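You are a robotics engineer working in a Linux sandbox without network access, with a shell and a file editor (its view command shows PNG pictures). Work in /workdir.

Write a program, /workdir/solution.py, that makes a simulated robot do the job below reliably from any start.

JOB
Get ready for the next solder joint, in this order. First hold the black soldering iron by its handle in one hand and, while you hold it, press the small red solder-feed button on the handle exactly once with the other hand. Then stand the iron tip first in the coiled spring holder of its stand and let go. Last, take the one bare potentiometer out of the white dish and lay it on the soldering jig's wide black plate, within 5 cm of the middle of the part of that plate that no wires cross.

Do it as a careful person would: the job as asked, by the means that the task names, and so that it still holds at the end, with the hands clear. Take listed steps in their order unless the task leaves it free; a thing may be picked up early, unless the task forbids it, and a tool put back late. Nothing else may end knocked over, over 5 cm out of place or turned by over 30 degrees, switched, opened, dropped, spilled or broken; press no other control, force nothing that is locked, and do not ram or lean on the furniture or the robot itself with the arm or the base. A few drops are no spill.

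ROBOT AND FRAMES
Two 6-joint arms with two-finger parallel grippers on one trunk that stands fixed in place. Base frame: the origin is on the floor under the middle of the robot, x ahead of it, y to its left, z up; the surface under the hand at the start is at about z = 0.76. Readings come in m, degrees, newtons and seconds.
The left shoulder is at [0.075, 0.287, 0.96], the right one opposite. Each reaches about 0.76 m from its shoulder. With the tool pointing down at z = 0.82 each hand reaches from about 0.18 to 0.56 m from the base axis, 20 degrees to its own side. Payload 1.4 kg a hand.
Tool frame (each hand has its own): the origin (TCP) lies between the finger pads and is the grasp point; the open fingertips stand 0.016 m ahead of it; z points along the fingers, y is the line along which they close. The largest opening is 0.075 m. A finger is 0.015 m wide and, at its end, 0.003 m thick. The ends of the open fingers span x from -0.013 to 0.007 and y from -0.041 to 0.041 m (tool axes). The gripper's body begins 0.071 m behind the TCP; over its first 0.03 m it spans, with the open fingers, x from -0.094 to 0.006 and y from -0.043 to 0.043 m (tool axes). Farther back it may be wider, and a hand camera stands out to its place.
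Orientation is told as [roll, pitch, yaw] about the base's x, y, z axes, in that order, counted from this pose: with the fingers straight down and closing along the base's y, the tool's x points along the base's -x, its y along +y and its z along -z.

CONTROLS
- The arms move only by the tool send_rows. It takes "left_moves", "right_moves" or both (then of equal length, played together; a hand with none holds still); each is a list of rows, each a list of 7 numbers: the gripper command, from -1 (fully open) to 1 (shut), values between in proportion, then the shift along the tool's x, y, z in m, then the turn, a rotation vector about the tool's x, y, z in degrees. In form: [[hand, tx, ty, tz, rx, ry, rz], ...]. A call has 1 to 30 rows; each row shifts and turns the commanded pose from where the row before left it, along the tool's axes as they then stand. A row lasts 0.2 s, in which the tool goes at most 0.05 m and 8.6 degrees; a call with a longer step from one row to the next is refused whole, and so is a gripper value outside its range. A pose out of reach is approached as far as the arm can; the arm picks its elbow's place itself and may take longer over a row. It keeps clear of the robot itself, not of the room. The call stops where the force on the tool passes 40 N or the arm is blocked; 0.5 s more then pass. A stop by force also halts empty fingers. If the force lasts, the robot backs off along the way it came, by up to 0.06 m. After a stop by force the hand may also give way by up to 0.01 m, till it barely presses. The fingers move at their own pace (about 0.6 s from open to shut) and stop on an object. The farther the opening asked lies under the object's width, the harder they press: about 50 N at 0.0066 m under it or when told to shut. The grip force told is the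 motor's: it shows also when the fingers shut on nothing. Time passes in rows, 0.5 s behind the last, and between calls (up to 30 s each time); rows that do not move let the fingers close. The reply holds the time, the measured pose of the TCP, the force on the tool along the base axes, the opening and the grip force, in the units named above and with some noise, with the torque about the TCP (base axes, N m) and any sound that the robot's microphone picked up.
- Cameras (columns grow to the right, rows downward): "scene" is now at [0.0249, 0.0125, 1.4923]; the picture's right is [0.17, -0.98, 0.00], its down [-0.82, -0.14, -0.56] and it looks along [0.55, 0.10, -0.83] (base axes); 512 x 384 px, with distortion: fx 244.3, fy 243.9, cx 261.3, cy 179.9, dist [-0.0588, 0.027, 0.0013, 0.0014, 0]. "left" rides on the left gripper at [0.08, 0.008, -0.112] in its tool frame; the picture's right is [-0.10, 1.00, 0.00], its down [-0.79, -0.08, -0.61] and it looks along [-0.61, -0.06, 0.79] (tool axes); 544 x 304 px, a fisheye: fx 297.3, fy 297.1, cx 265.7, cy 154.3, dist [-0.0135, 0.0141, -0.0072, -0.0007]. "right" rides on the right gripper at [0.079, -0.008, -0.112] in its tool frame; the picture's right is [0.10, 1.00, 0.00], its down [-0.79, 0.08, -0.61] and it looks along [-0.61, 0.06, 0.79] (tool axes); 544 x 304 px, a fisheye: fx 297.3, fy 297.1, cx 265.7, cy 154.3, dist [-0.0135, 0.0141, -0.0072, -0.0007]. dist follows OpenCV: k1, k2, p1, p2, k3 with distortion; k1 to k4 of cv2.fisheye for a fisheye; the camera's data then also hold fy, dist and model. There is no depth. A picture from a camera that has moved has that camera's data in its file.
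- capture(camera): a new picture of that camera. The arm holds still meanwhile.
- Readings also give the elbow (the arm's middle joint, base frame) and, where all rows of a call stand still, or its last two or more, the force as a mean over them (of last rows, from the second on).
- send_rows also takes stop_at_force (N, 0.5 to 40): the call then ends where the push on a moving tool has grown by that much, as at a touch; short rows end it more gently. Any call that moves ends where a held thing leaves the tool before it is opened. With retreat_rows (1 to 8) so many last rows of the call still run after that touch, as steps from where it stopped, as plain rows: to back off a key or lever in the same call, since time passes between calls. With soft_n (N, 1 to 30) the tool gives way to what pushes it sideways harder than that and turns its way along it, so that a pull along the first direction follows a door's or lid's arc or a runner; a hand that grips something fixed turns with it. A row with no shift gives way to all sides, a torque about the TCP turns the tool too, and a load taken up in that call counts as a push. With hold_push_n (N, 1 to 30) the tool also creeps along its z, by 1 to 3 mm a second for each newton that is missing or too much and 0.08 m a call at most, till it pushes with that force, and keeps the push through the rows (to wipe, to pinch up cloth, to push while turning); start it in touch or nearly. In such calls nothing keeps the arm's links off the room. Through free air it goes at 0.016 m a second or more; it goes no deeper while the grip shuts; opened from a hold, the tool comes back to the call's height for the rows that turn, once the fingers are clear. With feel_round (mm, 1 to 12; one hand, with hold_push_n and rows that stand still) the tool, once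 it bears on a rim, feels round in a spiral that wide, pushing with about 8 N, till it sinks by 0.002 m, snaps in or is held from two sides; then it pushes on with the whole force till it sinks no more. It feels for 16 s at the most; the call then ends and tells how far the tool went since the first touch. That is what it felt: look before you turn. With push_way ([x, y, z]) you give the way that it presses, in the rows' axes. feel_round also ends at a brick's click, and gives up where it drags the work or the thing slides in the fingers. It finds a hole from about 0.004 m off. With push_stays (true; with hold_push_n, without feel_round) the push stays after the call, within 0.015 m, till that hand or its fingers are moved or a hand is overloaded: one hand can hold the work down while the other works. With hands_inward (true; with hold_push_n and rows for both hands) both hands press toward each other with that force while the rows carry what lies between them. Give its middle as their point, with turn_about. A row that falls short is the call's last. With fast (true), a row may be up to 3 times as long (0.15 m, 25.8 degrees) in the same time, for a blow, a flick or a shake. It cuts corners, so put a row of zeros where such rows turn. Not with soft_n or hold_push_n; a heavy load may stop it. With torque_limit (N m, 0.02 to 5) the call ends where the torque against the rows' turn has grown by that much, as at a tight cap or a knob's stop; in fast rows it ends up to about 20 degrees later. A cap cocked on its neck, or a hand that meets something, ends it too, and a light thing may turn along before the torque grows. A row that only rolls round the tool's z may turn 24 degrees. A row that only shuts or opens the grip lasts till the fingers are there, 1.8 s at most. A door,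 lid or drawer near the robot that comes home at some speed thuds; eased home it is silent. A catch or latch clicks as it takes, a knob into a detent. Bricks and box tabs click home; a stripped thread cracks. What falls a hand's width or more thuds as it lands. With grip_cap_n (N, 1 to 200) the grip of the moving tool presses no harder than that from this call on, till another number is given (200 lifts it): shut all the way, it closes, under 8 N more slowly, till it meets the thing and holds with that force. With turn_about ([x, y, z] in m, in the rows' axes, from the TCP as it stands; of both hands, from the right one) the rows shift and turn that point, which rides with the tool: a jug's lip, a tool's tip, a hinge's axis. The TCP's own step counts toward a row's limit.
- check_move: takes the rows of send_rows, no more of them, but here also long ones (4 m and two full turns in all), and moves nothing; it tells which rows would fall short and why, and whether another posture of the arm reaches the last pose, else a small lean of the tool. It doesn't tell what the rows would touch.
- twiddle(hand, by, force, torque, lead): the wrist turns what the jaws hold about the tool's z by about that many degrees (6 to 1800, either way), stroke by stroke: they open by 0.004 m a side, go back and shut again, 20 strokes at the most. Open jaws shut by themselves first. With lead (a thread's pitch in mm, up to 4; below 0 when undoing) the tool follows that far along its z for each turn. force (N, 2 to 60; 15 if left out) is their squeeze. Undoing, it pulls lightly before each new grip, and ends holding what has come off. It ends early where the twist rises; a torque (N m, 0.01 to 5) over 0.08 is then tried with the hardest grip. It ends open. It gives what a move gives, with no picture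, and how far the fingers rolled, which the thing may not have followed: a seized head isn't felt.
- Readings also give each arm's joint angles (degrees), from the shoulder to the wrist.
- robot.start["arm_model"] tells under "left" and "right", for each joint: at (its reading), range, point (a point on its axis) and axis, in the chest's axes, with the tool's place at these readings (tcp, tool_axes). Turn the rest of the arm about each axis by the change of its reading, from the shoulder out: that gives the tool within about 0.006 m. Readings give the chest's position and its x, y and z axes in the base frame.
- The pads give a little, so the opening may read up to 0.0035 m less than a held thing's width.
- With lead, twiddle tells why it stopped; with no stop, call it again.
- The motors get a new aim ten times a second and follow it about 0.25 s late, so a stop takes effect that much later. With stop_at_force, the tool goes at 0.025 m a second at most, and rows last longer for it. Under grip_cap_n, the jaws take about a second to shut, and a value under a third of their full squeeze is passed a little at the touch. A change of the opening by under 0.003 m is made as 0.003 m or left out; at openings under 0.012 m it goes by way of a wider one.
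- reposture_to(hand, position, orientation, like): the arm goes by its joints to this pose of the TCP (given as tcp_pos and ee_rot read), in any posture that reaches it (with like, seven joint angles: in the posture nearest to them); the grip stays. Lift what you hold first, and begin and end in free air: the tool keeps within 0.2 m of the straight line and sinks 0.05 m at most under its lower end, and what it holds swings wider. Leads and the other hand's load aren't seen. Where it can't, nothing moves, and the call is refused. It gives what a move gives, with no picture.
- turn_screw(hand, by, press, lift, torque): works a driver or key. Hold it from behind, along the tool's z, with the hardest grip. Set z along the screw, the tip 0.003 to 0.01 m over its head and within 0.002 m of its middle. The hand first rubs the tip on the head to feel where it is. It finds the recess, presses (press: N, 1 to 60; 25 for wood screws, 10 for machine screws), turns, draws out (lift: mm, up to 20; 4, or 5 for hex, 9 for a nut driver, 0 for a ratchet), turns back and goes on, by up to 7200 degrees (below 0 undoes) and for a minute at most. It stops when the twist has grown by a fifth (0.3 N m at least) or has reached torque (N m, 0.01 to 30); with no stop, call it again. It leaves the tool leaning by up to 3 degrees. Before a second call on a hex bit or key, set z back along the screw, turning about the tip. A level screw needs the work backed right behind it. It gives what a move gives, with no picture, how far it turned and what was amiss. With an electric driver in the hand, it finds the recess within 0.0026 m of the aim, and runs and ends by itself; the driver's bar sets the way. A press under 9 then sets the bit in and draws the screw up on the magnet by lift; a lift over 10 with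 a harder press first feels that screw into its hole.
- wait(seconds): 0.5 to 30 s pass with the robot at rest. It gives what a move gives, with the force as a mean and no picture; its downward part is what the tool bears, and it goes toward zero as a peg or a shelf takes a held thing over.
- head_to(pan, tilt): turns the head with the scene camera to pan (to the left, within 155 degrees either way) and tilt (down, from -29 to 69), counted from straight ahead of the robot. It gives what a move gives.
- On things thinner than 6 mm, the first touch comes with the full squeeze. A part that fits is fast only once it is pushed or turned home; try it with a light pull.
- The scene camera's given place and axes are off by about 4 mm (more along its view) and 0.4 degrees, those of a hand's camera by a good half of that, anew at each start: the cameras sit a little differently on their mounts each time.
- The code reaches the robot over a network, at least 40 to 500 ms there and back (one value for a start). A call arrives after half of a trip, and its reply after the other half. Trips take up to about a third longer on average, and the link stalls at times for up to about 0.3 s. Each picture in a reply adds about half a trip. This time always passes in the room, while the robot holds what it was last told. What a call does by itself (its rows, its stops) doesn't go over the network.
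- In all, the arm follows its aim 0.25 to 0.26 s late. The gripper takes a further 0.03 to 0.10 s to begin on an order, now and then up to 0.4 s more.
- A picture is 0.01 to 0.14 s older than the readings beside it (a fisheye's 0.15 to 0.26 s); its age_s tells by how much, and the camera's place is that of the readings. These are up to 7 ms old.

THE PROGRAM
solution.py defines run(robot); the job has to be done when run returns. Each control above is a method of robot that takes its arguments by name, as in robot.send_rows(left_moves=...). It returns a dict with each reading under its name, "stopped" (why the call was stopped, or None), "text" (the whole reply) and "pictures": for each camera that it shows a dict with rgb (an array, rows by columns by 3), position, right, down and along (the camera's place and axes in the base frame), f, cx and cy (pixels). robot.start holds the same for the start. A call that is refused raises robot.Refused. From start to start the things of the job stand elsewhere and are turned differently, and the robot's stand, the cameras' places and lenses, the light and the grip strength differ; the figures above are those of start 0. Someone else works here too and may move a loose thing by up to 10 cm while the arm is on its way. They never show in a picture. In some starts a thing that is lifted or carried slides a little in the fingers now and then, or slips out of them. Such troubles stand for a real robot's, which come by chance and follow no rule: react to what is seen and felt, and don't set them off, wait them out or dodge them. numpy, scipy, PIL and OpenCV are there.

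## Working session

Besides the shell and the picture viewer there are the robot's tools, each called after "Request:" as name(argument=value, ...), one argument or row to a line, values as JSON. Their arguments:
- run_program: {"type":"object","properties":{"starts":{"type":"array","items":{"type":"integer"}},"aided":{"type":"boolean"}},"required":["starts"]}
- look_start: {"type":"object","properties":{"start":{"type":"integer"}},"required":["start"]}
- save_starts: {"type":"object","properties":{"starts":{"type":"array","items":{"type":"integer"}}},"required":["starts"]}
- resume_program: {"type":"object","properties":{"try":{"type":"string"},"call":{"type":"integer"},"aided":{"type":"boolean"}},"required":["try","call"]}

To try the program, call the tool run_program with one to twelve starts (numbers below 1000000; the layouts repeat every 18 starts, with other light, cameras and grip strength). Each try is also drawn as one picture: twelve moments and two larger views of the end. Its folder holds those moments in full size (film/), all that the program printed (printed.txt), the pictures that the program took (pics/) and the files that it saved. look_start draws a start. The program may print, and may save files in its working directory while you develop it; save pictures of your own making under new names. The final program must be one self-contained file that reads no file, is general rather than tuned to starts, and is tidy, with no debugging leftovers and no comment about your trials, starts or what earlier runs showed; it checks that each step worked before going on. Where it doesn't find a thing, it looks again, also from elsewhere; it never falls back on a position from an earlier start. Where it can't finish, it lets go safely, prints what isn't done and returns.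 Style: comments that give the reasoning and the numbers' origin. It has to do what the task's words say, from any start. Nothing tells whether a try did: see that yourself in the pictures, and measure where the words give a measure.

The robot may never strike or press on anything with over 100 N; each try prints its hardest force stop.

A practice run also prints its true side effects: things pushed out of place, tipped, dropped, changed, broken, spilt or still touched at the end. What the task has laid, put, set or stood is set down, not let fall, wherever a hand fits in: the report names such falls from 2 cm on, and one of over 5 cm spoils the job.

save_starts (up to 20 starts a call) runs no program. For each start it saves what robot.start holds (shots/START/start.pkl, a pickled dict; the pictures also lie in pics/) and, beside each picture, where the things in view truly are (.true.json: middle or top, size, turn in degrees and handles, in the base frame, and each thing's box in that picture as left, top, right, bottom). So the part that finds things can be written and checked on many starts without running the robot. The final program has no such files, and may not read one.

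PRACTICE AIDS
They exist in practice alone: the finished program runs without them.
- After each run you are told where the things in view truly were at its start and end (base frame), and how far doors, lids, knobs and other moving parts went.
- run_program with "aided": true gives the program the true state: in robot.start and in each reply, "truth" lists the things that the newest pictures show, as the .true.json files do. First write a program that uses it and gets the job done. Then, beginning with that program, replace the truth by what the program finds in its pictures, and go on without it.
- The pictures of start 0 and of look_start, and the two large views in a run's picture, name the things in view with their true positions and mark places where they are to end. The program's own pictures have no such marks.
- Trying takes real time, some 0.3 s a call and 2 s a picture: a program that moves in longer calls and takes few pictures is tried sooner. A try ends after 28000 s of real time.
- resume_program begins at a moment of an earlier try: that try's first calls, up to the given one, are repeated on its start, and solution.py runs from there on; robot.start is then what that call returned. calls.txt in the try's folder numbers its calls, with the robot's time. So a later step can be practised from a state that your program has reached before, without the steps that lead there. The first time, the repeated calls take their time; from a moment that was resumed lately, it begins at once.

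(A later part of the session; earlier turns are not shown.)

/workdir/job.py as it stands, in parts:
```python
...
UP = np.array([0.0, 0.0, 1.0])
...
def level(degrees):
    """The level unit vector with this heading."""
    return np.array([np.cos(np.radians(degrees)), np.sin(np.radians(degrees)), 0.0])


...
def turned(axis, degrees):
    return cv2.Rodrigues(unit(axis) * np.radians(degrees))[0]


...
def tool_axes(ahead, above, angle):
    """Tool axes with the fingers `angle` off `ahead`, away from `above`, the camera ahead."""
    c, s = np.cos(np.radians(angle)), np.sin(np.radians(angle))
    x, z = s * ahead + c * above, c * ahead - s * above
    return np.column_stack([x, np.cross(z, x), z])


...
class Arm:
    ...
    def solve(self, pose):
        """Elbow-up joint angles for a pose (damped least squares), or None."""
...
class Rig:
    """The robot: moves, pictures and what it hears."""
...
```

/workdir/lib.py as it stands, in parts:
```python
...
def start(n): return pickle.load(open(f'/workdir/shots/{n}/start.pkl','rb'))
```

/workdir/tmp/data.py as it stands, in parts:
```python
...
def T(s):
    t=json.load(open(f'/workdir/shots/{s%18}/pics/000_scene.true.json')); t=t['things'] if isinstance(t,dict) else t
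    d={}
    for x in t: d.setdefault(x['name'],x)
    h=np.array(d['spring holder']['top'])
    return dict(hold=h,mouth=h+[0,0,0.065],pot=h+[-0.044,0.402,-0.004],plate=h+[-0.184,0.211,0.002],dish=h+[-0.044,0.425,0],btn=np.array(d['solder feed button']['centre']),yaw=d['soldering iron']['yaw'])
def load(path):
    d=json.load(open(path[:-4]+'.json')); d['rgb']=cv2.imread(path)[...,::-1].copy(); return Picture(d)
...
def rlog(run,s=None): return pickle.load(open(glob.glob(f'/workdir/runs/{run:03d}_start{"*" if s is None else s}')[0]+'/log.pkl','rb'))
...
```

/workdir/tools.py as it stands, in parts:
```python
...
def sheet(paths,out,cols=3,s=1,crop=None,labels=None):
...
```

```bash
cd /workdir; sed -n 1,420p src/d_job.py
```

```text
# --------------------------------------------------------------------------------- job

HEAD_POSES = [(0, 55), (-20, 60), (20, 60), (0, 45)]    # pan and tilt; the first shows all


def survey(rig, find, what):
    """Find something in the head's picture, from other angles too."""
    for pan, tilt in HEAD_POSES:
        rig.head_to(pan, tilt)
        found = find(rig.look())
        if found is not None:
            return found
    raise Trouble(f"the head doesn't see {what}")


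def iron_on_bench(picture):
    for button, degrees in find_irons(bench_view(picture, IRON_Z + BUTTON_OVER_AXIS, 0.002)):
        if button[1] < 0.2:    # within the right arm's reach
            return button, degrees
    return None


def mouth_on_bench(picture):
    return find_mouth(bench_view(picture, MOUTH_Z, 0.002))


class CoilWatch:
    """The head's and the left hand's camera, both at rest, watch the iron come into the coil."""

    def __init__(self, rig):
        self.rig, self.mouth = rig, survey(rig, mouth_on_bench, "the coil")

        def post(degrees, distance):
            """The camera looks down at the mouth by 28 degrees. With the fingers 41 degrees off
            upright, 0.15 above the mouth show between them."""
            axes = tool_axes(-level(degrees), UP, 90 + 41)
            sight = level(degrees) * np.cos(np.radians(28)) - UP * np.sin(np.radians(28))
            return self.mouth - distance * sight - axes @ HAND_CAMERA, axes

        # The wider the angle between the two lines of sight, the better they fix a place.
        pose = easiest([((70 - angle) / 15 + (distance - 0.25) * 15,
                         post(heading(self.mouth) - angle, distance))
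                        for angle in (40, 50, 60, 70) for distance in (0.25, 0.3, 0.35, 0.4)],
                       rig.left.strain)
        log("post", pose[0], rig.left.solve(pose))
        rig.left.set_opening(FULL_OPENING)
        rig.swing({rig.left: pose})
        self.empty = [rig.look(rig.left), rig.look()]
        for picture, slack in zip(self.empty, (12.0, 1.0)):
            # Both cameras see the mouth: that takes out the error of each one's direction.
            picture.anchor(self._mouth_in(picture, slack), self.mouth)

    def _mouth_in(self, picture, slack):
        """A point on the line of sight to the mouth, at most `slack` degrees off the expected one."""
        expected = unit(self.mouth - picture.place)
        # To a camera that points some degrees off, the mouth has its true size on another level.
        for rise in (0.0, 0.025, -0.025):
            seen = find_mouth(TopView(picture, self.mouth, 0.09, MOUTH_Z + rise, 0.001))
            if seen is not None and unit(seen - picture.place) @ expected > np.cos(np.radians(slack)):
                return seen
        raise Trouble("the coil is no longer where it was")

    def _again(self, empty):
        """A new picture from the same place, with the corrected axes of the empty one."""
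        new, picture = self.rig.look(self.rig.left if empty.fisheye else None), copy.copy(empty)
        picture.rgb = new.rgb
        if empty.fisheye:
            picture.centre = empty.centre + np.median(flow(empty, new), 0)
        return picture

    def held_iron(self, height, left):
        """Where the iron's axis passes the mouth, its lean, and its tip's height over the mouth."""
        sights = []
        for empty, reach in zip(self.empty, (0.04, 0.03)):
            picture = self._again(empty)
            if empty.fisheye and height > 0:
                self._mouth_in(picture, 2.0)
            sights.append(sight_iron(empty, picture, self.mouth, height, reach, left, 0.13))
            height = sights[0][3]
        across, offsets, leans, heights, matches = (np.array(v) for v in zip(*sights))
        offset, lean = (np.r_[np.linalg.solve(across[:, :2], v), 0] for v in (offsets, leans))
        # An iron beyond the mouth looks higher than it is; its middle is what was matched.
        sight = self.mouth - self.empty[0].place
        beyond = (offset + lean * (height + 0.06)) @ flat(sight) / (flat(sight) @ flat(sight))
        height += beyond * sight[2]
        log("measure", (offset * 1000).round(1), np.degrees(lean).round(1), height, "match", matches.round(2), heights)
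        self.rig.debug("measure")
        # An iron matches by 0.7 and more, stray changes by under 0.4.
        if matches.min() < 0.5:
            raise Trouble("the iron isn't seen over the coil")
        return offset, lean, height

    def iron_stands(self, left):
        """Whether the handle rises from the coil, with no hand near it."""
        empty = self.empty[0]
        _, offset, lean, height, match = sight_iron(empty, self._again(empty), self.mouth,
                                                 -COIL_DEPTH, 0.035, left, 0.19)
        log("stands", offset, np.degrees(lean), height, match)
        return match > 0.5 and abs(offset) < 0.03 and height < -0.04


class IronJob:
    """Pick the iron up, press its button and stand it in the coil."""

    # The iron is held behind its button, so that the other hand gets at that. The fingers lean
    # 67 degrees off the tip, the camera on the tip's side: only so can the wrist stand it up.
    BEHIND, ANGLE = 0.035, 67
    AHEAD, ABOVE = tool_axes(level(0), UP, ANGLE)[[0, 2]]    # the iron's directions in tool axes

    def __init__(self, rig):
        self.rig, self.hand = rig, rig.right
        self.lay = None    # the hand's pose where it took the iron
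        self.presses = 0
        self.done = False

    def axes(self, degrees):
        """The hand's axes for a level iron with this heading."""
        return tool_axes(level(degrees), UP, self.ANGLE)

    def holding(self):
        return self.hand.grip > 0.9 and 0.015 < self.hand.gap < 0.032    # handle and hose: 0.025

    def check_hold(self):
        if not self.holding():
            raise Trouble("the iron is not in the hand")

    def attempt(self):
        if not self.holding():
            self.pick()
        if not self.presses:
            self.press()
        self.stand()

    def _seen_below(self, button, degrees, slack):
        """Find the iron again with the hand's camera, near where it should be."""
        view = TopView(self.rig.look(self.hand), button, slack + 0.03, IRON_Z + BUTTON_OVER_AXIS,
                       0.001)
        for place, found in find_irons(view, degrees + np.arange(-60.0, 60.0, 1.0)):
            if np.linalg.norm(place - button) < slack:
                return place, found
        raise Trouble("the iron is no longer where it was")

    def _button_in_hand(self):
        """The button as the hand's camera sees it: its pixels, and its place in tool axes."""
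        hand = self.hand
        picture, above = self.rig.look(hand), hand.axes @ self.ABOVE
        # With the fingertips on the bench the button's top lies 0.006 over the TCP.
        expected = hand.tcp + hand.axes @ (self.BEHIND * self.AHEAD + 0.006 * self.ABOVE)
        mask = red_spot(picture, expected, 90)
        if mask is None:
            raise Trouble("the right hand doesn't see the button")
        ray = picture.ray(pixels_of(mask).mean(0))
        button = picture.place + ray * ((expected - picture.place) @ above) / (ray @ above)
        return mask, (button - hand.tcp) @ hand.axes

    def pick(self):
        rig, hand = self.rig, self.hand
        rig.park(rig.left, hand)
        button, degrees = survey(rig, iron_on_bench, "the iron")
        log("head iron", button, degrees)

        def over(height, ahead=0.0):
            """The pose over the grasp; the jaws turn the iron a little if the wrist can't."""
            # Handle and feed hose together have their middle 0.003 left of the button.
            tcp = (flat(button) + (ahead - self.BEHIND) * level(degrees)
                   + 0.003 * level(degrees + 90) + UP * (BENCH_Z + 0.018 + height))
            return easiest([(abs(turn) / 2, (tcp, self.axes(degrees + turn)))
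                            for turn in range(-20, 21, 4)], hand.strain)

        hand.set_opening(0.055)
        rig.swing({hand: over(0.11, 0.05)})
        button, degrees = self._seen_below(button, degrees, 0.13)
        log("look iron", button, degrees)
        for _ in range(4):
            aim = button
            rig.move(hand, *over(0.045))
            button, degrees = self._seen_below(button, degrees, 0.06)
            log("hover iron", button, degrees)
            if np.linalg.norm(button - aim) < 0.015:
                break
        rig.place(hand, *over(0.035))
        # The hand's true height is up to 0.01 off its reading, so the fingertips feel for the bench.
        rig.touch_down(hand, BENCH_Z - 0.005)
        log("touch", hand.tcp)
        if hand.tcp[2] > BENCH_Z + 0.032:
            raise Trouble("the fingers met something above the bench")
        _, button = self._button_in_hand()
        log("before grip", button @ self.AHEAD, button[1])
        if abs(button @ self.AHEAD - self.BEHIND) > 0.012 or abs(button[1] - 0.003) > 0.013:
            raise Trouble("the handle is not between the fingers")
        rig.fingers(hand, 0.0)
        log("gap", hand.gap)
        self.check_hold()
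        self.lay = hand.tcp, hand.axes
        rig.rise(hand, 0.86)
        self.check_hold()

    def press(self):
        rig, holder, presser = self.rig, self.hand, self.rig.left

        def presser_side(degrees):
            """From the iron's left, 68 degrees off its tip, which is easy for both wrists."""
            return level(degrees + 68)

        def presser_axes(degrees):
            """Shut fingers across the iron, one flank down, the camera toward the tip.

            A fingertip's edge would dig into the button and catch on it; the flat flank doesn't.
            It slopes by 11 degrees, so it is nearly level when the fingers dip by 17.
            """
            side = presser_side(degrees)
            return tool_axes(-side * np.cos(np.radians(17)) - UP * np.sin(np.radians(17)),
                             np.cross(side, UP), 0)

        def strain(option):
            tcp, degrees = option
            return (holder.strain((tcp, self.axes(degrees)))
                    + presser.strain((tcp + self.BEHIND * level(degrees), presser_axes(degrees))))

        # The iron stays low and near the clear place where it lay, in case it slips, but far
        # enough out for the left wrist to pass the trunk.
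        near = np.array([max(self.lay[0][0], 0.35), self.lay[0][1], 0.88])
        tcp, degrees = easiest([(15 * np.hypot(x, y) + abs(degrees - 80) / 30,
                                 (near + [x, y, 0], degrees))
                                for x in (0.0, 0.03) for y in (0.0, 0.04, 0.08, 0.12)
                                for degrees in (70, 80, 90)], strain)
        log("press at", tcp, degrees, strain((tcp, degrees)))
        rig.move(holder, tcp, self.axes(degrees))
        self.check_hold()

        whole, in_hand = self._button_in_hand()
        button = holder.tcp + holder.axes @ in_hand
        side, axes = presser_side(degrees), presser_axes(degrees)
        log("in hand", in_hand, "button", button)

        def aim_again():
            """The left camera gives the line to the button; how far along it is kept as it was."""
            picture = rig.look(presser)
            mask = red_spot(picture, button, 70)
            if mask is None:
                raise Trouble("the left hand doesn't see the button")
            ray = picture.ray(pixels_of(mask).mean(0))
            return picture.place + ray * (ray @ (button - picture.place)), ray

        presser.set_opening(0.0)
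        rig.swing({presser: (button + 0.08 * side + 0.10 * UP - axes @ FINGERTIP, axes)})
        rig.move(presser, button + 0.045 * side + 0.05 * UP - axes @ FINGERTIP, axes)
        button, ray = aim_again()
        log("left sees", button, ray)
        # The right camera looks squarely at the button. The fingertip creeps along the left
        # camera's line till it hides part of the button from there: that gives the missing depth.
        button = button - 0.012 * ray
        for _ in range(10):
            rig.place(presser, button + 0.028 * UP - axes @ FINGERTIP, axes)
            self.check_hold()
            button, ray = aim_again()
            red = redness(cv2.GaussianBlur(rig.look(holder).rgb, (0, 0), 0.8)) > 0.2
            hidden = 1 - red[whole].mean()
            tip = presser.tcp + presser.axes @ FINGERTIP
            log("hover", (tip - button) * 1000, "share", hidden)
            if hidden < 0.12:
                button = button + 0.01 * ray
                continue
            short = BUTTON_LENGTH * (0.5 - hidden)
            button = button + ray * ((tip - button) @ side - short) / (ray @ side)
            if hidden < 0.88:
                break
        else:
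            raise Trouble("the fingertip didn't come over the button")

        self._stroke(button, side, axes)
        self._withdraw_left()

    def _stroke(self, button, side, axes):
        rig, presser = self.rig, self.rig.left
        # Coming from above takes up the wrist's play, which is 0.017 at the fingers.
        heard = rig.clicks
        rig.move(presser, button + 0.045 * UP - axes @ FLANK, axes, 0.012)
        rig.place(presser, button + 0.024 * UP - axes @ FLANK, axes)
        self.check_hold()
        # The flank touches 0.005 over the button as seen. The wrist gives 5 mm for each newton,
        # so 0.03 more press with 6 N, where 3 N reach the button's stop. It is a single stroke,
        # and slow, since a bounce would be a second press.
        clear = (presser.tcp + presser.axes @ FLANK - button)[2] - 0.005
        stroke = (clear + 0.03) * (0.15 * side - UP)
        log("stroke", button, clear)
        for length, rows in ((1.0, 17), (0.25, 5)):
            if rig.clicks == heard:
                rig.nudge(presser, axes, [stroke * length / rows] * rows)
        rig.nudge(presser, axes, [-stroke / 4] * 4 + [0.015 * UP] * 2
                  + [0.02 * (side + 0.5 * UP)] * 3)
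        self.presses = rig.clicks - heard
        log("clicks", self.presses)
        if not self.presses:
            raise Trouble("the button didn't click")

    def _withdraw_left(self):
        left = self.rig.left
        if abs(left.joints - self.rig.PARKED).max() > 10:
            self.rig.move(left, left.tcp - 0.04 * left.axes[:, 2] + 0.04 * UP)
            self.rig.park(left)

    def _wait_aside(self):
        """Hold the iron level over the place where it lay, out of the cameras' way to the coil."""
        rig, hand = self.rig, self.hand
        aside = flat(self.lay[0]) + UP * 0.87, self.lay[1]
        if (hand.axes @ self.AHEAD)[2] < -0.5:
            rig.rise(hand, MOUTH_Z + 0.2)    # the tip, 0.15 under the TCP, then clears the coil
            rig.swing({hand: (aside[0] + UP * 0.06, aside[1])})
        rig.move(hand, *aside)

    def stand(self):
        rig, hand = self.rig, self.hand
        self._wait_aside()
        self.check_hold()
        watch = CoilWatch(rig)
        tip = self._button_in_hand()[1] - BUTTON_OVER_AXIS * self.ABOVE + TIP_AHEAD * self.AHEAD

        def tip_over(height, axes):
            return watch.mouth + UP * height - axes @ tip, axes

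        # Fingers that point about 45 degrees to the left leave the head a view of the iron.
        axes = easiest([(abs(degrees - 45) / 20, tool_axes(-UP, -level(degrees), self.ANGLE))
                        for degrees in range(15, 80, 10)],
                       lambda axes: hand.strain(tip_over(-COIL_DEPTH, axes), tip_over(0.04, axes)))
        log("upright", hand.solve(tip_over(0.04, axes)), hand.solve(tip_over(-COIL_DEPTH, axes)))
        # Turn it upright on the way, high enough for the tip to pass over everything.
        goal = tip_over(0.06, axes)[0]
        rig.rise(hand, 0.93)
        rig.swing({hand: (flat(hand.tcp + goal) / 2 + UP * goal[2], axes)})
        self.check_hold()
        rig.move(hand, goal, axes)
        height = 0.04
        rig.move(hand, *tip_over(height, axes), 0.008)

        def left():
            return -hand.axes[:, 1]

        def astray(offset):
            """The feed tube stands out to the left, so the barrel belongs 0.003 off the middle."""
            return offset + 0.003 * flat(left())

        for _ in range(6):
            self.check_hold()
            offset, lean, height = watch.held_iron(height, left())
            if np.linalg.norm(astray(offset)) < 0.004 and np.linalg.norm(lean) < 0.1:
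                break
            # Right the iron about its tip, and bring that over the mouth.
            goal = hand.tcp + hand.axes @ tip - astray(offset) - lean * height + UP * (0.025 - height)
            axes = cv2.Rodrigues(np.cross(lean, UP) * 0.7)[0] @ hand.axes
            rig.place(hand, goal - axes @ tip, axes)
            height = 0.025
        else:
            raise Trouble("the iron's tip didn't come over the coil's mouth")

        def tip_z():
            return (hand.tcp + hand.axes @ tip)[2]

        # In along the iron's own axis, at first only so far that both cameras see the barrel.
        mouth_z = tip_z() - height
        rig.glide(hand, hand.tcp - astray(offset) - (UP + lean) * (height + 0.03), step=0.004,
                  stop_at_force=15)
        self.check_hold()
        offset, lean, height = watch.held_iron(tip_z() - mouth_z, left())
        if np.linalg.norm(offset) > MOUTH_RADIUS + 0.002:
            raise Trouble("the iron's tip went beside the coil")
        # The wrist is too soft to feel the floor without levering at the stand. So the rest goes
        # by the readings, from the mean of the two measured heights.
        floor = (mouth_z + tip_z() - height) / 2 - COIL_DEPTH
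        for _ in range(4):
            before = tip_z()
            rig.glide(hand, hand.tcp - UP * (before - floor + 0.001), step=0.004, stop_at_force=15)
            log("short", tip_z() - floor, rig.reading["right_wrist_force"])
            self.check_hold()
            if tip_z() < floor + 0.007:
                break
            if before - tip_z() < 0.004:
                # The hose's end has come down on the rim: take it off and toward the middle.
                rig.move(hand, hand.tcp + 0.015 * UP - 0.004 * flat(left()), step=0.008)
        if tip_z() > floor + 0.019:
            raise Trouble("the iron doesn't go down in the coil")
        side = left()
        rig.fingers(hand, FULL_OPENING)
        rig.move(hand, hand.tcp - 0.08 * hand.axes[:, 2], step=0.012)
        rig.park(hand)
        if not watch.iron_stands(side):
            raise Trouble("the iron isn't seen standing in the coil")
        self.done = True

    def back_off(self):
        """After trouble: both hands clear, ready for another attempt."""
        self._withdraw_left()
        if not self.holding():
            self.rig.fingers(self.hand, 0.055)
            self.rig.park(self.hand)

    def give_up(self):
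        """Lay the iron back where it lay."""
        if self.holding():
            self._wait_aside()
            self.rig.touch_down(self.hand, self.lay[0][2] - 0.003)
            self.rig.fingers(self.hand, 0.055)
        self.rig.park(self.hand)


class PotJob:
    """Take the potentiometer out of the dish and lay it on the plate."""

    # Its speck includes the shaft. With the speck here, in tool axes, the pads cover the can.
    SPECK_X = -0.004

    def __init__(self, rig):
        self.rig, self.hand = rig, rig.left
        rig.park(rig.left, rig.right)
        rig.head_to(*HEAD_POSES[0])
        self.untouched = rig.look()    # tells later which specks are new
        self.last = None               # where the potentiometer last was
        self.goal = None
```

```bash
cd /workdir; sed -n '421,$p' src/d_job.py
```

```text
    def axes(self, place, heights):
        """Fingers down and across the shaft, leaning away from the shoulder as far as need be."""
        def leaning(degrees):
            return (turned(np.cross(place - self.hand.points[0], UP), degrees)
                    @ tool_axes(level(90), UP, 90))
        return easiest([(degrees / 8, leaning(degrees)) for degrees in range(0, 41, 5)],
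                       lambda axes: self.hand.strain(*[(place + UP * h, axes) for h in heights]))

    def holding(self):
        return self.hand.grip > 0.9 and 0.004 < self.hand.gap < 0.028

    def check_hold(self):
        if not self.holding():
            raise Trouble("the potentiometer is not in the hand")

    def attempt(self):
        if not self.holding():
            self.rig.park(self.hand, self.rig.right)
            self.goal = survey(self.rig, find_plate, "the jig's plate")
            self.pick()
        self.lay()

    def _likely_places(self, picture):
        """The specks in the dish, then new ones near where the potentiometer last was; or None."""
        places, near = [], self.last
        dish = find_dish(bench_view(picture, DISH_Z + 0.008, 0.003))
        if dish is not None:
            middle, degrees = dish
            near = middle if near is None else near
            places = [place for place, _ in find_pots(picture, middle, 0.08)
                      if abs((place - middle) @ level(degrees)) < 0.067
                      and abs((place - middle) @ level(degrees + 90)) < 0.042][:2]
        if near is not None:
            then = find_pots(self.untouched, near, 0.17)
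            places += [place for place, score in find_pots(picture, near, 0.15)
                       if not any(np.linalg.norm(place - old) < 0.012 and was > score / 2
                                  for old, was in then)][:3]
        return places or None

    def _seen_below(self, pot, slack):
        """The hand's camera finds the potentiometer near where it should be, or None."""
        found = find_pots(self.rig.look(self.hand), pot, slack, pot[2])
        log("specks", [(p.round(4).tolist(), round(float(q), 2)) for p, q in found])
        return min((place for place, score in found if score > 0.3),
                   key=lambda place: np.linalg.norm(place - pot), default=None)

    def _find_again(self, pot, slack):
        self.last = self._seen_below(pot, slack)
        if self.last is None:
            self.last = pot
            raise Trouble("the potentiometer is no longer where it was")
        return self.last

    def pick(self):
        rig, hand = self.rig, self.hand
        hand.set_opening(0.06)
        for guess in survey(rig, self._likely_places, "the potentiometer"):
            log("head pot", guess, self.goal)
            rig.swing({hand: (guess + UP * 0.08, self.axes(guess, (0.0, 0.08)))})
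            pot = self._seen_below(guess, 0.035)
            if pot is not None:
                break
        else:
            raise Trouble("the left hand doesn't see the potentiometer")
        axes = self.axes(pot, (0.0, 0.04))
        hand.set_opening(0.045)
        rig.move(hand, pot + UP * 0.04, axes)
        pot = self._find_again(pot, 0.025)

        def over_it(height):
            """The TCP at this height, over where the fingers' ends straddle the can."""
            return flat(pot - axes @ [self.SPECK_X, 0, 0.006]) + UP * height

        # The hand's true height is up to 0.01 off its reading, which shifts what its slanting
        # camera sees by as much. So the fingertips feel for the ground, and it looks again there.
        hand.set_opening(0.038)
        height = POT_Z + 0.033
        for _ in range(4):
            rig.place(hand, over_it(height), axes)
            rig.touch_down(hand, BENCH_Z - 0.005)
            ends = hand.tcp + [[0, y * hand.gap / 2, 0.016] for y in (-1, 1)] @ hand.axes.T
            pot = self._find_again(flat(hand.tcp) + UP * (ends[:, 2].min() + POT_Z - DISH_Z), 0.025)
            x, y, _ = (pot - hand.tcp) @ hand.axes
            log("touch", hand.tcp, "pot in tool", (pot - hand.tcp) @ hand.axes * 1000)
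            if abs(x - self.SPECK_X) < 0.005 and abs(y) < 0.008:
                break
            height = hand.tcp[2] + 0.008
            rig.move(hand, flat(hand.tcp) + UP * height, step=0.008)
        else:
            raise Trouble("the fingers didn't come round the potentiometer")
        # Shut slowly, since a hard pinch on the round can would flick it away.
        rig.fingers(hand, 0.0, grip_cap_n=7)
        log("gap", hand.gap)
        self.check_hold()
        rig.fingers(hand, 0.0, grip_cap_n=25)
        log("gap", hand.gap)
        self.check_hold()
        self.ground = hand.tcp[2]
        rig.rise(hand, self.ground + 0.042)    # the dish's rim and the plate are 0.018 higher

    def lay(self):
        rig, hand = self.rig, self.hand
        self.check_hold()
        axes = self.axes(self.goal, (0.015, 0.05))
        rig.move(hand, flat(self.goal) + UP * max(hand.tcp[2], PLATE_Z + 0.04), axes)
        self.check_hold()
        below = TopView(rig.look(hand), self.goal, 0.03, PLATE_Z, 0.002)
        log("over plate", hand.tcp, hand.gap)
        rig.touch_down(hand, BENCH_Z)
        log("plate touch", hand.tcp, hand.gap)
        self.check_hold()
        rig.fingers(hand, 0.035)
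        self.last = hand.tcp
        rig.move(hand, hand.tcp + UP * 0.03, step=0.01)
        rig.park(hand)

        def laid(picture):
            goal = find_plate(picture)
            found = [] if goal is None else find_pots(picture, goal, 0.035, PLATE_Z + 0.008)
            log("laid", goal, found)
            return True if any(score > 0.2 for _, score in found) else None

        survey(rig, laid, "the potentiometer in the middle of the plate")

    def back_off(self):
        if self.hand.grip > 0.9:
            self.last = self.hand.tcp
        if not self.holding():
            self.rig.fingers(self.hand, 0.036)
            self.rig.park(self.hand)

    def give_up(self):
        self.back_off()


def run(robot):
    rig = Rig(robot)
    for job in (IronJob(rig), PotJob(rig)):
        for _ in range(4):
            try:
                job.attempt()
                break
            except Trouble as trouble:
                print("TROUBLE", trouble)
                job.back_off()
        else:
            job.give_up()
            print("GAVE UP")
```

```bash
cd /workdir; cp tmp/wrapper.py solution.py; cat tmp/data.py; cat tmp/lab.py; ./v 18 'head pot|touch|gap|TROUBLE|laid|force stop' | cut -c1-190 | head -150
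```

```text
import sys,json,pickle,glob; sys.path.insert(0,'/workdir')
from job import *
from tools import sheet
np.set_printoptions(precision=3,suppress=True,linewidth=170)
SS=[1,2,3,4,5,6,7,9,11,13,15,17]
L={s:pickle.load(open(f'/workdir/runs/008_start{s}/log.pkl','rb')) for s in SS}
def T(s):
    t=json.load(open(f'/workdir/shots/{s%18}/pics/000_scene.true.json')); t=t['things'] if isinstance(t,dict) else t
    d={}
    for x in t: d.setdefault(x['name'],x)
    h=np.array(d['spring holder']['top'])
    return dict(hold=h,mouth=h+[0,0,0.065],pot=h+[-0.044,0.402,-0.004],plate=h+[-0.184,0.211,0.002],dish=h+[-0.044,0.425,0],btn=np.array(d['solder feed button']['centre']),yaw=d['soldering iron']['yaw'])
def load(path):
    d=json.load(open(path[:-4]+'.json')); d['rgb']=cv2.imread(path)[...,::-1].copy(); return Picture(d)
def pics(run,s=None):
    d=glob.glob(f'/workdir/runs/{run:03d}_start{"*" if s is None else s}')[0]
    return sorted(glob.glob(d+'/pics/*.png'))
def u8(a): return np.clip(a,0,255).astype(np.uint8)
from lib import rpy2R
def P(e):
    pic=Picture(e['pic']); h=e['cam']
    if h!='scene': pic.hide_hand(np.array(e['read'][h+'_tcp_pos']),rpy2R(e['read'][h+'_ee_rot']),e['read'][h+'_finger_gap'])
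    return pic
def rlog(run,s=None): return pickle.load(open(glob.glob(f'/workdir/runs/{run:03d}_start{"*" if s is None else s}')[0]+'/log.pkl','rb'))
def show(run,s,idx,out='/workdir/tmp/a.png',cols=3,scale=1,crop=None):
    M=rlog(run,s); sheet([M[i]['pic']['rgb'] for i in idx],out,cols,scale,crop,[f"{i} {M[i]['cam']} {M[i]['tag']}" for i in idx])
# press lab: appended to the wrapper
from job import *
class Lab(IronJob):
    def _stroke(self, button, side, axes):
        rig, presser = self.rig, self.rig.left
        down=0.15*side-UP; ahead=axes[:,0]
        job.log('joints',presser.joints,self.hand.joints)
        for off in (0,0.004,-0.004):
            for kind in 'ABCDE':
                b=button+off*ahead
                rig.move(presser, b + 0.045 * UP - axes @ FLANK, axes, 0.012)
                rig.place(presser, b + 0.024 * UP - axes @ FLANK, axes)
                self.check_hold()
                clear = (presser.tcp + presser.axes @ FLANK - b)[2] - 0.005
                D=clear+0.03; z0=self.hand.tcp; l0=presser.tcp
                steps={'A':[D/17]*17,'B':[D/8]*8,'C':[D/3]*3,'D':[(clear+0.002)/7]*7+[0,0.028],'E':[(clear+0.002)/7]*7+[0.014]*2}[kind]
                c0=rig.clicks
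                rig.nudge(presser,axes,[d*down for d in steps]); c1=rig.clicks
                z1=self.hand.tcp; l1=presser.tcp
                r=rig.robot.capture(camera='right'); now=[t['now'] for t in r['truth'] if t['name']=='solder feed button']
                rig.nudge(presser,axes,[-D*down/3]*3+[0.01*UP]); c2=rig.clicks
                job.log('stroke',kind,off,'clicks',c1-c0,c2-c1,now,'right moved',((z1-z0)*1000).round(1),'left',((l1-l0)*1000).round(1),round(clear*1000))
        self.presses=1
    def stand(self): self.give_up()
job.IronJob=Lab
== /workdir/runs/018_start19
[c16 p5 t17.8] touch [ 0.2795 -0.3445  0.7832]
[c22 p8 t21.7] gap 0.0247
[c152 p38 t193.9] head pot [0.4234 0.1859 0.773 ] [ 0.2932 -0.0042  0.779 ]
[c168 p45 t213.5] touch [0.4167 0.1946 0.7801] pot in tool [-1.2767  3.6738  6.0101]
[c169 p45 t216.3] gap 0.018
[c170 p45 t217.5] gap 0.0175
[c177 p47 t227.0] plate touch [ 0.2981 -0.0075  0.7984] 0.0175
[c182 p48 t235.1] laid [ 0.2932 -0.0042  0.779 ] [(array([ 0.3061, -0.0292,  0.787 ]), np.float32(0.55272925))]
== /workdir/runs/018_start20
[c15 p5 t22.1] touch [ 0.3013 -0.3374  0.7807]
[c19 p7 t25.5] gap 0.0249
[c146 p36 t232.4] head pot [0.4714 0.1868 0.773 ] [0.337 0.    0.779]
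[c160 p42 t255.6] touch [0.4678 0.1879 0.7809] pot in tool [-0.6236  2.9772  6.0224]
[c161 p42 t259.3] gap 0.0142
[c162 p42 t260.3] gap 0.0139
[c169 p44 t271.4] plate touch [ 0.3443 -0.0064  0.7993] 0.0139
[c174 p45 t280.8] laid [0.3393 0.004  0.779 ] [(array([ 0.3464, -0.0111,  0.787 ]), np.float32(0.43739986))]
== /workdir/runs/018_start22
[c16 p5 t19.2] touch [ 0.4368 -0.2643  0.7803]
[c20 p7 t21.5] gap 0.0252
[c160 p44 t199.8] head pot [ 0.5412 -0.1209  0.773 ] [0.441 0.052 0.779]
[c170 p49 t215.5] TROUBLE the potentiometer is no longer where it was
[c175 p51 t224.5] head pot [ 0.5413 -0.121   0.773 ] [0.441 0.052 0.779]
[c185 p56 t240.3] TROUBLE the potentiometer is no longer where it was
[c190 p58 t249.0] head pot [ 0.5413 -0.121   0.773 ] [0.441 0.052 0.779]
[c205 p64 t271.4] TROUBLE the potentiometer is no longer where it was
[c210 p66 t280.6] head pot [ 0.5413 -0.121   0.773 ] [0.441 0.052 0.779]
[c225 p72 t303.2] TROUBLE the potentiometer is no longer where it was
== /workdir/runs/018_start23
[c15 p5 t19.1] touch [ 0.4527 -0.2841  0.7807]
[c19 p7 t21.6] gap 0.025
[c138 p32 t190.6] head pot [0.6205 0.2357 0.773 ] [0.488 0.048 0.779]
[c153 p38 t210.7] touch [0.6273 0.2373 0.7926] pot in tool [ 0.497  -6.7003 11.0933]
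[c154 p38 t213.2] gap 0.0092
[c155 p38 t213.7] gap 0
[c155 p38 t213.7] TROUBLE the potentiometer is not in the hand
[c160 p40 t220.7] head pot [0.6308 0.2251 0.773 ] [0.4892 0.0518 0.779 ]
[c175 p46 t240.3] touch [0.6388 0.2248 0.7928] pot in tool [ 2.2041 -2.2233 13.1314]
[c183 p48 t249.0] touch [0.6473 0.2279 0.7926] pot in tool [-0.9048 -2.9593 12.7263]
[c184 p48 t252.2] gap 0
[c184 p48 t252.2] TROUBLE the potentiometer is not in the hand
[c189 p50 t259.3] head pot [0.6301 0.2159 0.773 ] [0.488 0.048 0.779]
[c206 p57 t281.2] touch [0.6326 0.2198 0.7939] pot in tool [-7.3091 -1.856  15.194 ]
[c207 p57 t283.9] gap 0
[c207 p57 t283.9] TROUBLE the potentiometer is not in the hand
[c212 p59 t291.3] head pot [0.6373 0.216  0.773 ] [0.4883 0.0519 0.779 ]
[c231 p67 t315.1] touch [0.644  0.2196 0.7943] pot in tool [-13.1454  -3.8706  14.5178]
[c239 p69 t324.0] touch [0.6527 0.21   0.7942] pot in tool [ 3.8187 -1.3087 14.2109]
[c247 p71 t331.7] touch [0.6602 0.2156 0.7978] pot in tool [ 4.227  -3.146  13.0773]
[c255 p73 t339.2] touch [0.6627 0.224  0.7964] pot in tool [-3.6214 -3.9941 13.0932]
[c256 p73 t342.2] gap 0
[c256 p73 t342.2] TROUBLE the potentiometer is not in the hand
== /workdir/runs/018_start24
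[c15 p5 t18.7] touch [ 0.2866 -0.354   0.7796]
[c19 p7 t21.6] gap 0.0248
[c137 p32 t189.2] head pot [0.4677 0.1783 0.773 ] [ 0.336 -0.008  0.779]
[c152 p38 t209.8] touch [0.4769 0.178  0.7847] pot in tool [ 4.5669 -3.3784  6.6526]
[c160 p40 t218.3] touch [0.4753 0.1861 0.7843] pot in tool [-1.9516 -1.7594  6.271 ]
[c161 p40 t221.6] gap 0.0143
[c162 p40 t222.9] gap 0.0139
[c169 p42 t232.8] plate touch [ 0.3422 -0.0112  0.8027] 0.0139
[c174 p43 t241.2] laid [ 0.337 -0.008  0.779] [(array([ 0.3496, -0.0038,  0.787 ]), np.float32(0.5448087))]
== /workdir/runs/018_start25
[c16 p5 t24.5] touch [ 0.4259 -0.2227  0.7824]
[c20 p7 t28.9] gap 0.0248
[c138 p32 t235.0] head pot [0.5709 0.286  0.773 ] [0.4412 0.0998 0.779 ]
[c153 p38 t262.1] touch [0.5734 0.2825 0.7913] pot in tool [ 4.1721 -1.7563 10.2211]
[c161 p40 t274.1] touch [0.5791 0.2912 0.7932] pot in tool [-2.7029 -5.3582  8.621 ]
[c162 p40 t277.6] gap 0.0146
[c163 p40 t279.2] gap 0.0139
[c170 p42 t292.4] plate touch [0.4488 0.0982 0.8067] 0.0112
[c175 p43 t302.0] laid [0.4432 0.0995 0.779 ] [(array([0.4552, 0.0957, 0.787 ]), np.float32(0.26926333))]
== /workdir/runs/018_start26
[c15 p5 t18.9] touch [ 0.3701 -0.3357  0.7778]
[c19 p7 t22.1] gap 0.0248
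[c159 p44 t208.9] head pot [0.5222 0.1826 0.773 ] [ 0.387 -0.008  0.779]
[c173 p50 t228.8] touch [0.5252 0.1956 0.7815] pot in tool [-1.6928 -2.542   6.195 ]
[c174 p50 t232.1] gap 0.0143
[c175 p50 t233.4] gap 0.0139
[c182 p52 t242.8] plate touch [ 0.391  -0.0111  0.798 ] 0.0139
[c187 p53 t251.5] laid [ 0.387 -0.008  0.779] [(array([ 0.3876, -0.0281,  0.787 ]), np.float32(0.38794234))]
== /workdir/runs/018_start29
[c15 p5 t16.8] touch [ 0.3064 -0.2023  0.7787]
[c19 p7 t19.5] gap 0.0248
[c135 p32 t171.7] head pot [0.4743 0.3446 0.773 ] [0.343 0.152 0.779]
[c150 p38 t190.9] touch [0.4751 0.3386 0.7815] pot in tool [ 2.3693 -2.197   5.7042]
[c159 p41 t199.6] touch [0.4807 0.3455 0.7828] pot in tool [-1.5483 -3.1577  7.5136]
[c160 p41 t202.1] gap 0.0144
[c161 p41 t203.4] gap 0.014
[c170 p44 t213.7] plate touch [0.3527 0.1501 0.7971] 0.014
[c175 p45 t221.8] laid [0.3472 0.1555 0.779 ] [(array([0.3602, 0.1605, 0.787 ]), np.float32(0.67859983))]
== /workdir/runs/018_start31
[c16 p5 t18.9] touch [ 0.2247 -0.2877  0.7758]
[c20 p7 t21.3] gap 0.0251
[c160 p44 t198.4] head pot [0.4093 0.2284 0.773 ] [0.28  0.044 0.779]
[c174 p50 t217.4] touch [0.4165 0.248  0.7798] pot in tool [-2.8574  2.8141  6.0175]
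[c175 p50 t220.5] gap 0.0143
[c176 p50 t221.3] gap 0.0139
[c183 p52 t230.5] plate touch [0.2835 0.0423 0.7979] 0.0138
[c188 p53 t238.8] laid [0.281 0.044 0.779] [(array([0.2732, 0.0198, 0.787 ]), np.float32(0.3882015))]
== /workdir/runs/018_start32
[c16 p5 t19.1] touch [ 0.4159 -0.2324  0.7808]
[c20 p7 t21.7] gap 0.0248
[c22 p7 t23.8] TROUBLE the right hand was stopped: stopped in row 1 (right hand): the held thing left the tool; the commanded pose is now the measured one
[c37 p12 t42.7] touch [ 0.4119 -0.2224  0.7812]
[c41 p14 t45.2] gap 0.0249
[c167 p43 t214.9] head pot [0.5836 0.2816 0.773 ] [0.451 0.092 0.779]
[c184 p50 t234.3] touch [0.5719 0.2874 0.7984] pot in tool [ 9.394  -1.4703  8.8824]
[c191 p52 t243.0] touch [0.5825 0.3009 0.7842] pot in tool [-12.0902  -6.4812   8.5973]
[c199 p54 t252.2] touch [0.5869 0.2916 0.7839] pot in tool [-7.1085 -0.3942  9.7122]
[c200 p54 t255.2] gap 0
[c200 p54 t255.2] TROUBLE the potentiometer is not in the hand
[c205 p56 t262.5] head pot [0.5819 0.2461 0.773 ] [0.451 0.092 0.779]
[c224 p64 t285.5] touch [0.5736 0.2563 0.7857] pot in tool [ 0.8617 -0.4237  8.6061]
[c225 p64 t288.3] gap 0.0058
[c226 p64 t289.6] gap 0.0056
[c233 p66 t299.6] plate touch [0.4592 0.0924 0.8039] 0.0056
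[c238 p67 t307.9] laid [0.453 0.092 0.779] [(array([0.4709, 0.074 , 0.787 ]), np.float32(0.5745153))]
== /workdir/runs/018_start35
[c16 p5 t23.8] touch [ 0.2934 -0.318   0.7766]
[c20 p7 t27.3] gap 0.0248
[c146 p36 t232.4] head pot [0.4688 0.1813 0.773 ] [ 0.339 -0.004  0.779]
[c160 p42 t255.7] touch [0.4697 0.1901 0.7802] pot in tool [1.3209 2.0686 6.1298]
[c168 p44 t266.0] touch [0.4772 0.1946 0.7833] pot in tool [-1.8873 -2.3873  7.3173]
[c169 p44 t269.2] gap 0.0143
[c170 p44 t270.8] gap 0.0139
[c177 p46 t282.2] plate touch [ 0.3424 -0.0049  0.798 ] 0.0139
[c182 p47 t291.7] laid [ 0.341 -0.004  0.779] [(array([ 0.3466, -0.0134,  0.787 ]), np.float32(0.6586741))]
== /workdir/runs/018_start5
[c15 p5 t18.2] touch [ 0.4561 -0.2846  0.7814]
[c19 p7 t21.0] gap 0.025
[c155 p41 t199.3] head pot [0.6191 0.2397 0.773 ] [0.485 0.048 0.779]
[c170 p47 t219.2] touch [0.629  0.2277 0.793 ] pot in tool [ 3.7095 -6.9196 10.7295]
[c178 p49 t228.2] touch [0.6374 0.2312 0.7931] pot in tool [ 0.2182 -5.293  12.0332]
[c179 p49 t231.3] gap 0.0143
[c180 p49 t232.6] gap 0.0139
[c182 p49 t235.6] TROUBLE the left hand was stopped: stopped in row 5 (left hand): the held thing left the tool; the commanded pose is now the measured one
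[c187 p51 t242.4] head pot [0.6045 0.1626 0.773 ] [0.485 0.048 0.779]
[c206 p59 t261.9] touch [0.6069 0.1579 0.8002] pot in tool [14.4584 -4.1017  9.9311]
[c216 p62 t272.0] touch [0.6113 0.1741 0.7927] pot in tool [-13.8896  -6.3618  14.9035]
[c224 p64 t279.4] touch [0.612  0.1614 0.7891] pot in tool [-7.0738 -5.4465 12.096 ]
[c225 p64 t282.4] gap 0
[c225 p64 t282.4] TROUBLE the potentiometer is not in the hand
[c230 p66 t289.5] head pot [0.6237 0.1568 0.773 ] [0.485 0.052 0.779]
[c249 p74 t310.8] touch [0.6223 0.1534 0.7906] pot in tool [15.1884 -6.3817  8.9582]
[c258 p77 t319.8] TROUBLE the potentiometer is no longer where it was
[c263 p79 t326.7] head pot [0.7198 0.0542 0.773 ] [0.485 0.048 0.779]
[c263 p79 t326.7] TROUBLE that place is out of reach
```

```bash
cd /workdir/tmp; cat > t1.py <<'E'
from data import *
ims=[];lab=[]
for s in (19,23,25,32):
    M=rlog(18,s)
    k=[i for i,e in enumerate(M) if e['tag']=='specks'][:3]
    for i in k: ims.append(M[i]['pic']['rgb']); lab.append(f'{s} {i}')
sheet(ims,'/workdir/tmp/a.png',3,1,None,lab)
M=rlog(18,23)
for t in M[38]['truth']: print(t)
E
python t1.py
```

```text
{'name': 'soldering iron', 'centre': [0.445, -0.253, 0.771], 'size': [0.227, 0.029, 0.021], 'yaw': 107.0, 'tilt': 0, 'foot_top_z': [0.76, 0.782], 'handles': [[0.461, -0.29, 0.771]]}
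{'name': 'spring holder', 'top': [0.664, -0.166, 0.777], 'size': [0.026, 0.026], 'yaw': -90.0}
{'name': 'jig-held potentiometer', 'centre': [0.624, 0.235, 0.773], 'size': [0.014, 0.014, 0.017], 'yaw': -94.0, 'tilt': 16, 'foot_top_z': [0.763, 0.783]}
{'name': 'black jig plate', 'top': [0.48, 0.045, 0.779], 'size': [0.088, 0.1], 'yaw': -95.0}
{'name': 'potentiometer shaft', 'centre': [0.623, 0.224, 0.768], 'handles': [[0.623, 0.223, 0.768]], 'moves': 'turns', 'axis': [0.07, 0.96, 0.28], 'pivot': [0.623, 0.226, 0.769], 'now': 150.0, 'shut_open': [0.0, 300.0]}
{'name': 'weighing dish', 'centre': [0.625, 0.258, 0.77], 'size': [0.15, 0.105, 0.02], 'yaw': -94.0, 'tilt': 0, 'foot_top_z': [0.76, 0.78]}
{'name': 'red wire end', 'centre': [0.553, 0.216, 0.762], 'moves': 'turns', 'axis': [-0.01, 0.0, 1.0], 'pivot': [0.544, 0.233, 0.762], 'now': -0.0, 'shut_open': [0.0, 40.0]}
{'name': 'yellow wire end', 'centre': [0.55, 0.215, 0.762], 'moves': 'turns', 'axis': [0.01, 0.0, -1.0], 'pivot': [0.543, 0.233, 0.762], 'now': 0.0, 'shut_open': [0.0, 40.0]}
{'name': 'wire lead', 'centre': [0.549, 0.221, 0.762], 'size': [0.052, 0.004, 0.004], 'yaw': -65.0, 'tilt': 0, 'foot_top_z': [0.76, 0.764]}
{'name': 'red wire end', 'centre': [0.544, 0.219, 0.762], 'moves': 'turns', 'axis': [0.01, 0.0, 1.0], 'pivot': [0.535, 0.239, 0.762], 'now': 0.0, 'shut_open': [0.0, 40.0]}
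{'name': 'red wire end', 'centre': [0.541, 0.224, 0.766], 'moves': 'turns', 'axis': [-0.74, -0.29, 0.61], 'pivot': [0.534, 0.239, 0.767], 'now': -0.0, 'shut_open': [0.0, 40.0]}
{'name': 'yellow wire end', 'centre': [0.541, 0.219, 0.761], 'moves': 'turns', 'axis': [-0.01, 0.0, -1.0], 'pivot': [0.536, 0.24, 0.761], 'now': 0.0, 'shut_open': [0.0, 40.0]}
{'name': 'wire lead', 'centre': [0.54, 0.225, 0.762], 'size': [0.058, 0.006, 0.004], 'yaw': -73.0, 'tilt': 0, 'foot_top_z': [0.76, 0.764]}
{'name': 'wire lead', 'centre': [0.538, 0.228, 0.765], 'size': [0.046, 0.006, 0.004], 'yaw': -71.0, 'tilt': 52, 'foot_top_z': [0.76, 0.769]}
{'name': 'lead wire', 'centre': [0.535, 0.253, 0.762], 'moves': 'turns', 'axis': [0.0, 0.0, 1.0], 'pivot': [0.539, 0.243, 0.762], 'now': 0.0, 'shut_open': [0.0, 100.0]}
{'name': 'lead wire', 'centre': [0.527, 0.257, 0.765], 'moves': 'turns', 'axis': [-0.73, -0.29, 0.61], 'pivot': [0.531, 0.248, 0.765], 'now': -0.0, 'shut_open': [0.0, 100.0]}
```

View /workdir/tmp/a.png

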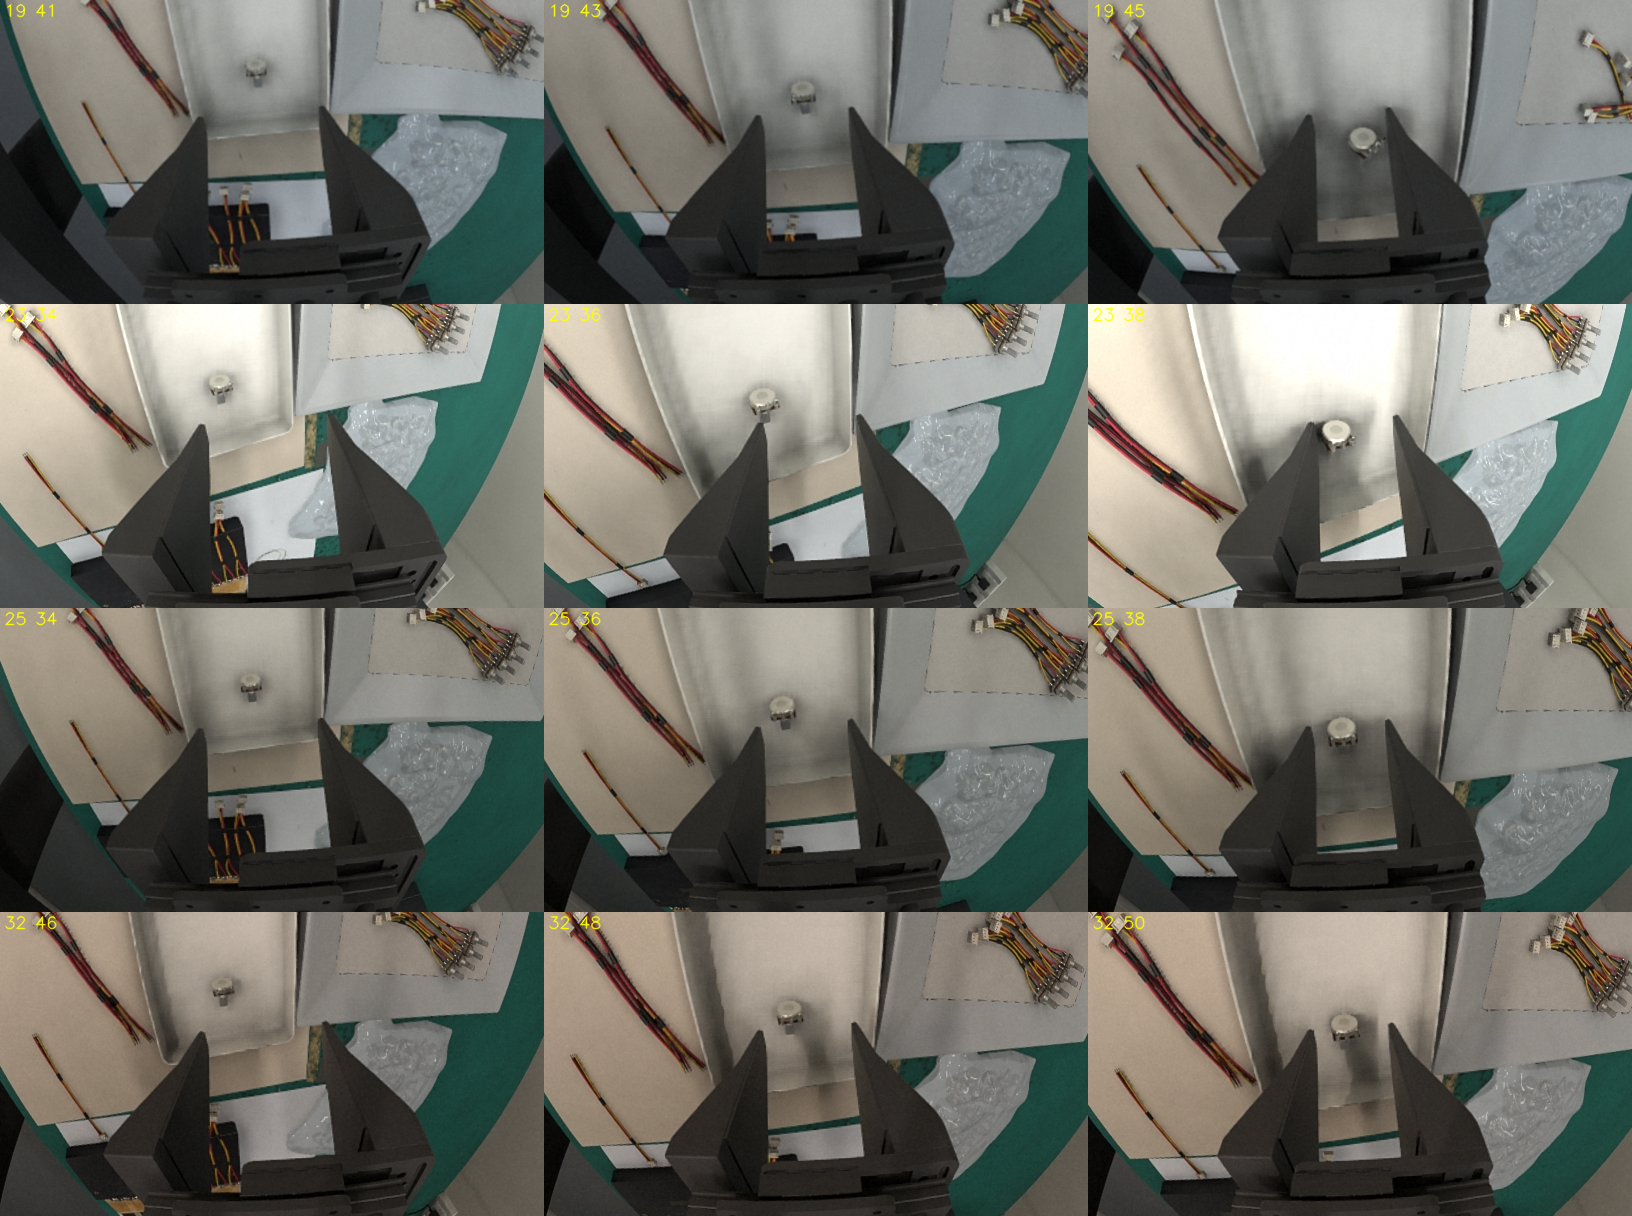

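```bash
cd /workdir/tmp; cat > t2.py <<'E'
from data import *
st=pickle.load(open('/workdir/shots/0/start.pkl','rb'))
class R: start=st
rig=Rig(R); h=rig.left
for s in range(18):
    p=T(s)['pot']; out=[]
    for d in range(0,31,5):
        ax=turned(np.cross(p-h.points[0],UP),d)@tool_axes(level(90),UP,90)
        q=h.solve((p+UP*0.01,ax)); q2=h.solve((p+UP*0.05,ax))
        out.append('  -   ' if q is None else f'{q[2]:3.0f}/{(q2[2] if q2 is not None else 0):2.0f}')
    print(s,p,*out)
E
python t2.py; cat /workdir/runs/018_start19/calls.txt | sed -n '160,170p' | cut -c1-300
```

```text
0 [0.52  0.286 0.773]  73/70  82/79  90/87  97/94 104/101 110/108 116/114
1 [0.42  0.186 0.773]  99/97 106/103 112/109 118/115 124/121 129/127 135/132
2 [0.47  0.186 0.773]  83/80  91/88  98/95 105/102 111/109 117/115 123/120
3 [0.52  0.236 0.773]  69/66  78/75  87/84  94/91 101/99 107/105 113/111
4 [0.57  0.236 0.773]  37/29  54/49  66/62  76/73  84/81  91/89  98/96
5 [0.62  0.236 0.773]   -      -     28/ 0  49/45  62/59  72/70  80/78
6 [0.47  0.186 0.773]  83/80  91/88  98/95 105/102 111/109 117/115 123/120
7 [0.57  0.286 0.773]  45/39  59/55  70/66  79/76  87/85  94/92 101/99
8 [0.52  0.186 0.773]  62/58  72/69  81/78  89/86  96/94 103/101 109/107
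9 [0.52  0.236 0.773]  69/66  78/75  87/84  94/91 101/99 107/105 113/111
10 [0.47  0.236 0.773]  89/86  96/93 103/100 109/107 115/113 121/119 127/125
11 [0.47  0.336 0.773]  94/91 101/98 107/105 113/111 119/117 125/123 130/128
12 [0.47  0.286 0.773]  92/90  99/97 106/103 112/110 118/116 124/122 129/127
13 [0.42  0.236 0.773] 105/102 111/108 117/114 123/120 128/126 134/131 139/137
14 [0.57  0.286 0.773]  45/39  59/55  70/66  79/76  87/85  94/92 101/99
15 [0.52  0.286 0.773]  73/70  82/79  90/87  97/94 104/101 110/108 116/114
16 [0.57  0.286 0.773]  45/39  59/55  70/66  79/76  87/85  94/92 101/99
17 [0.47  0.186 0.773]  83/80  91/88  98/95 105/102 111/109 117/115 123/120
160 205.7 s capture
161 206.7 s wait
162 206.8 s capture
163 207.8 s send_rows
164 210.6 s send_rows
165 212.3 s send_rows
166 212.4 s capture
167 213.5 s wait
168 213.5 s capture
169 216.3 s send_rows
170 217.5 s send_rows
```

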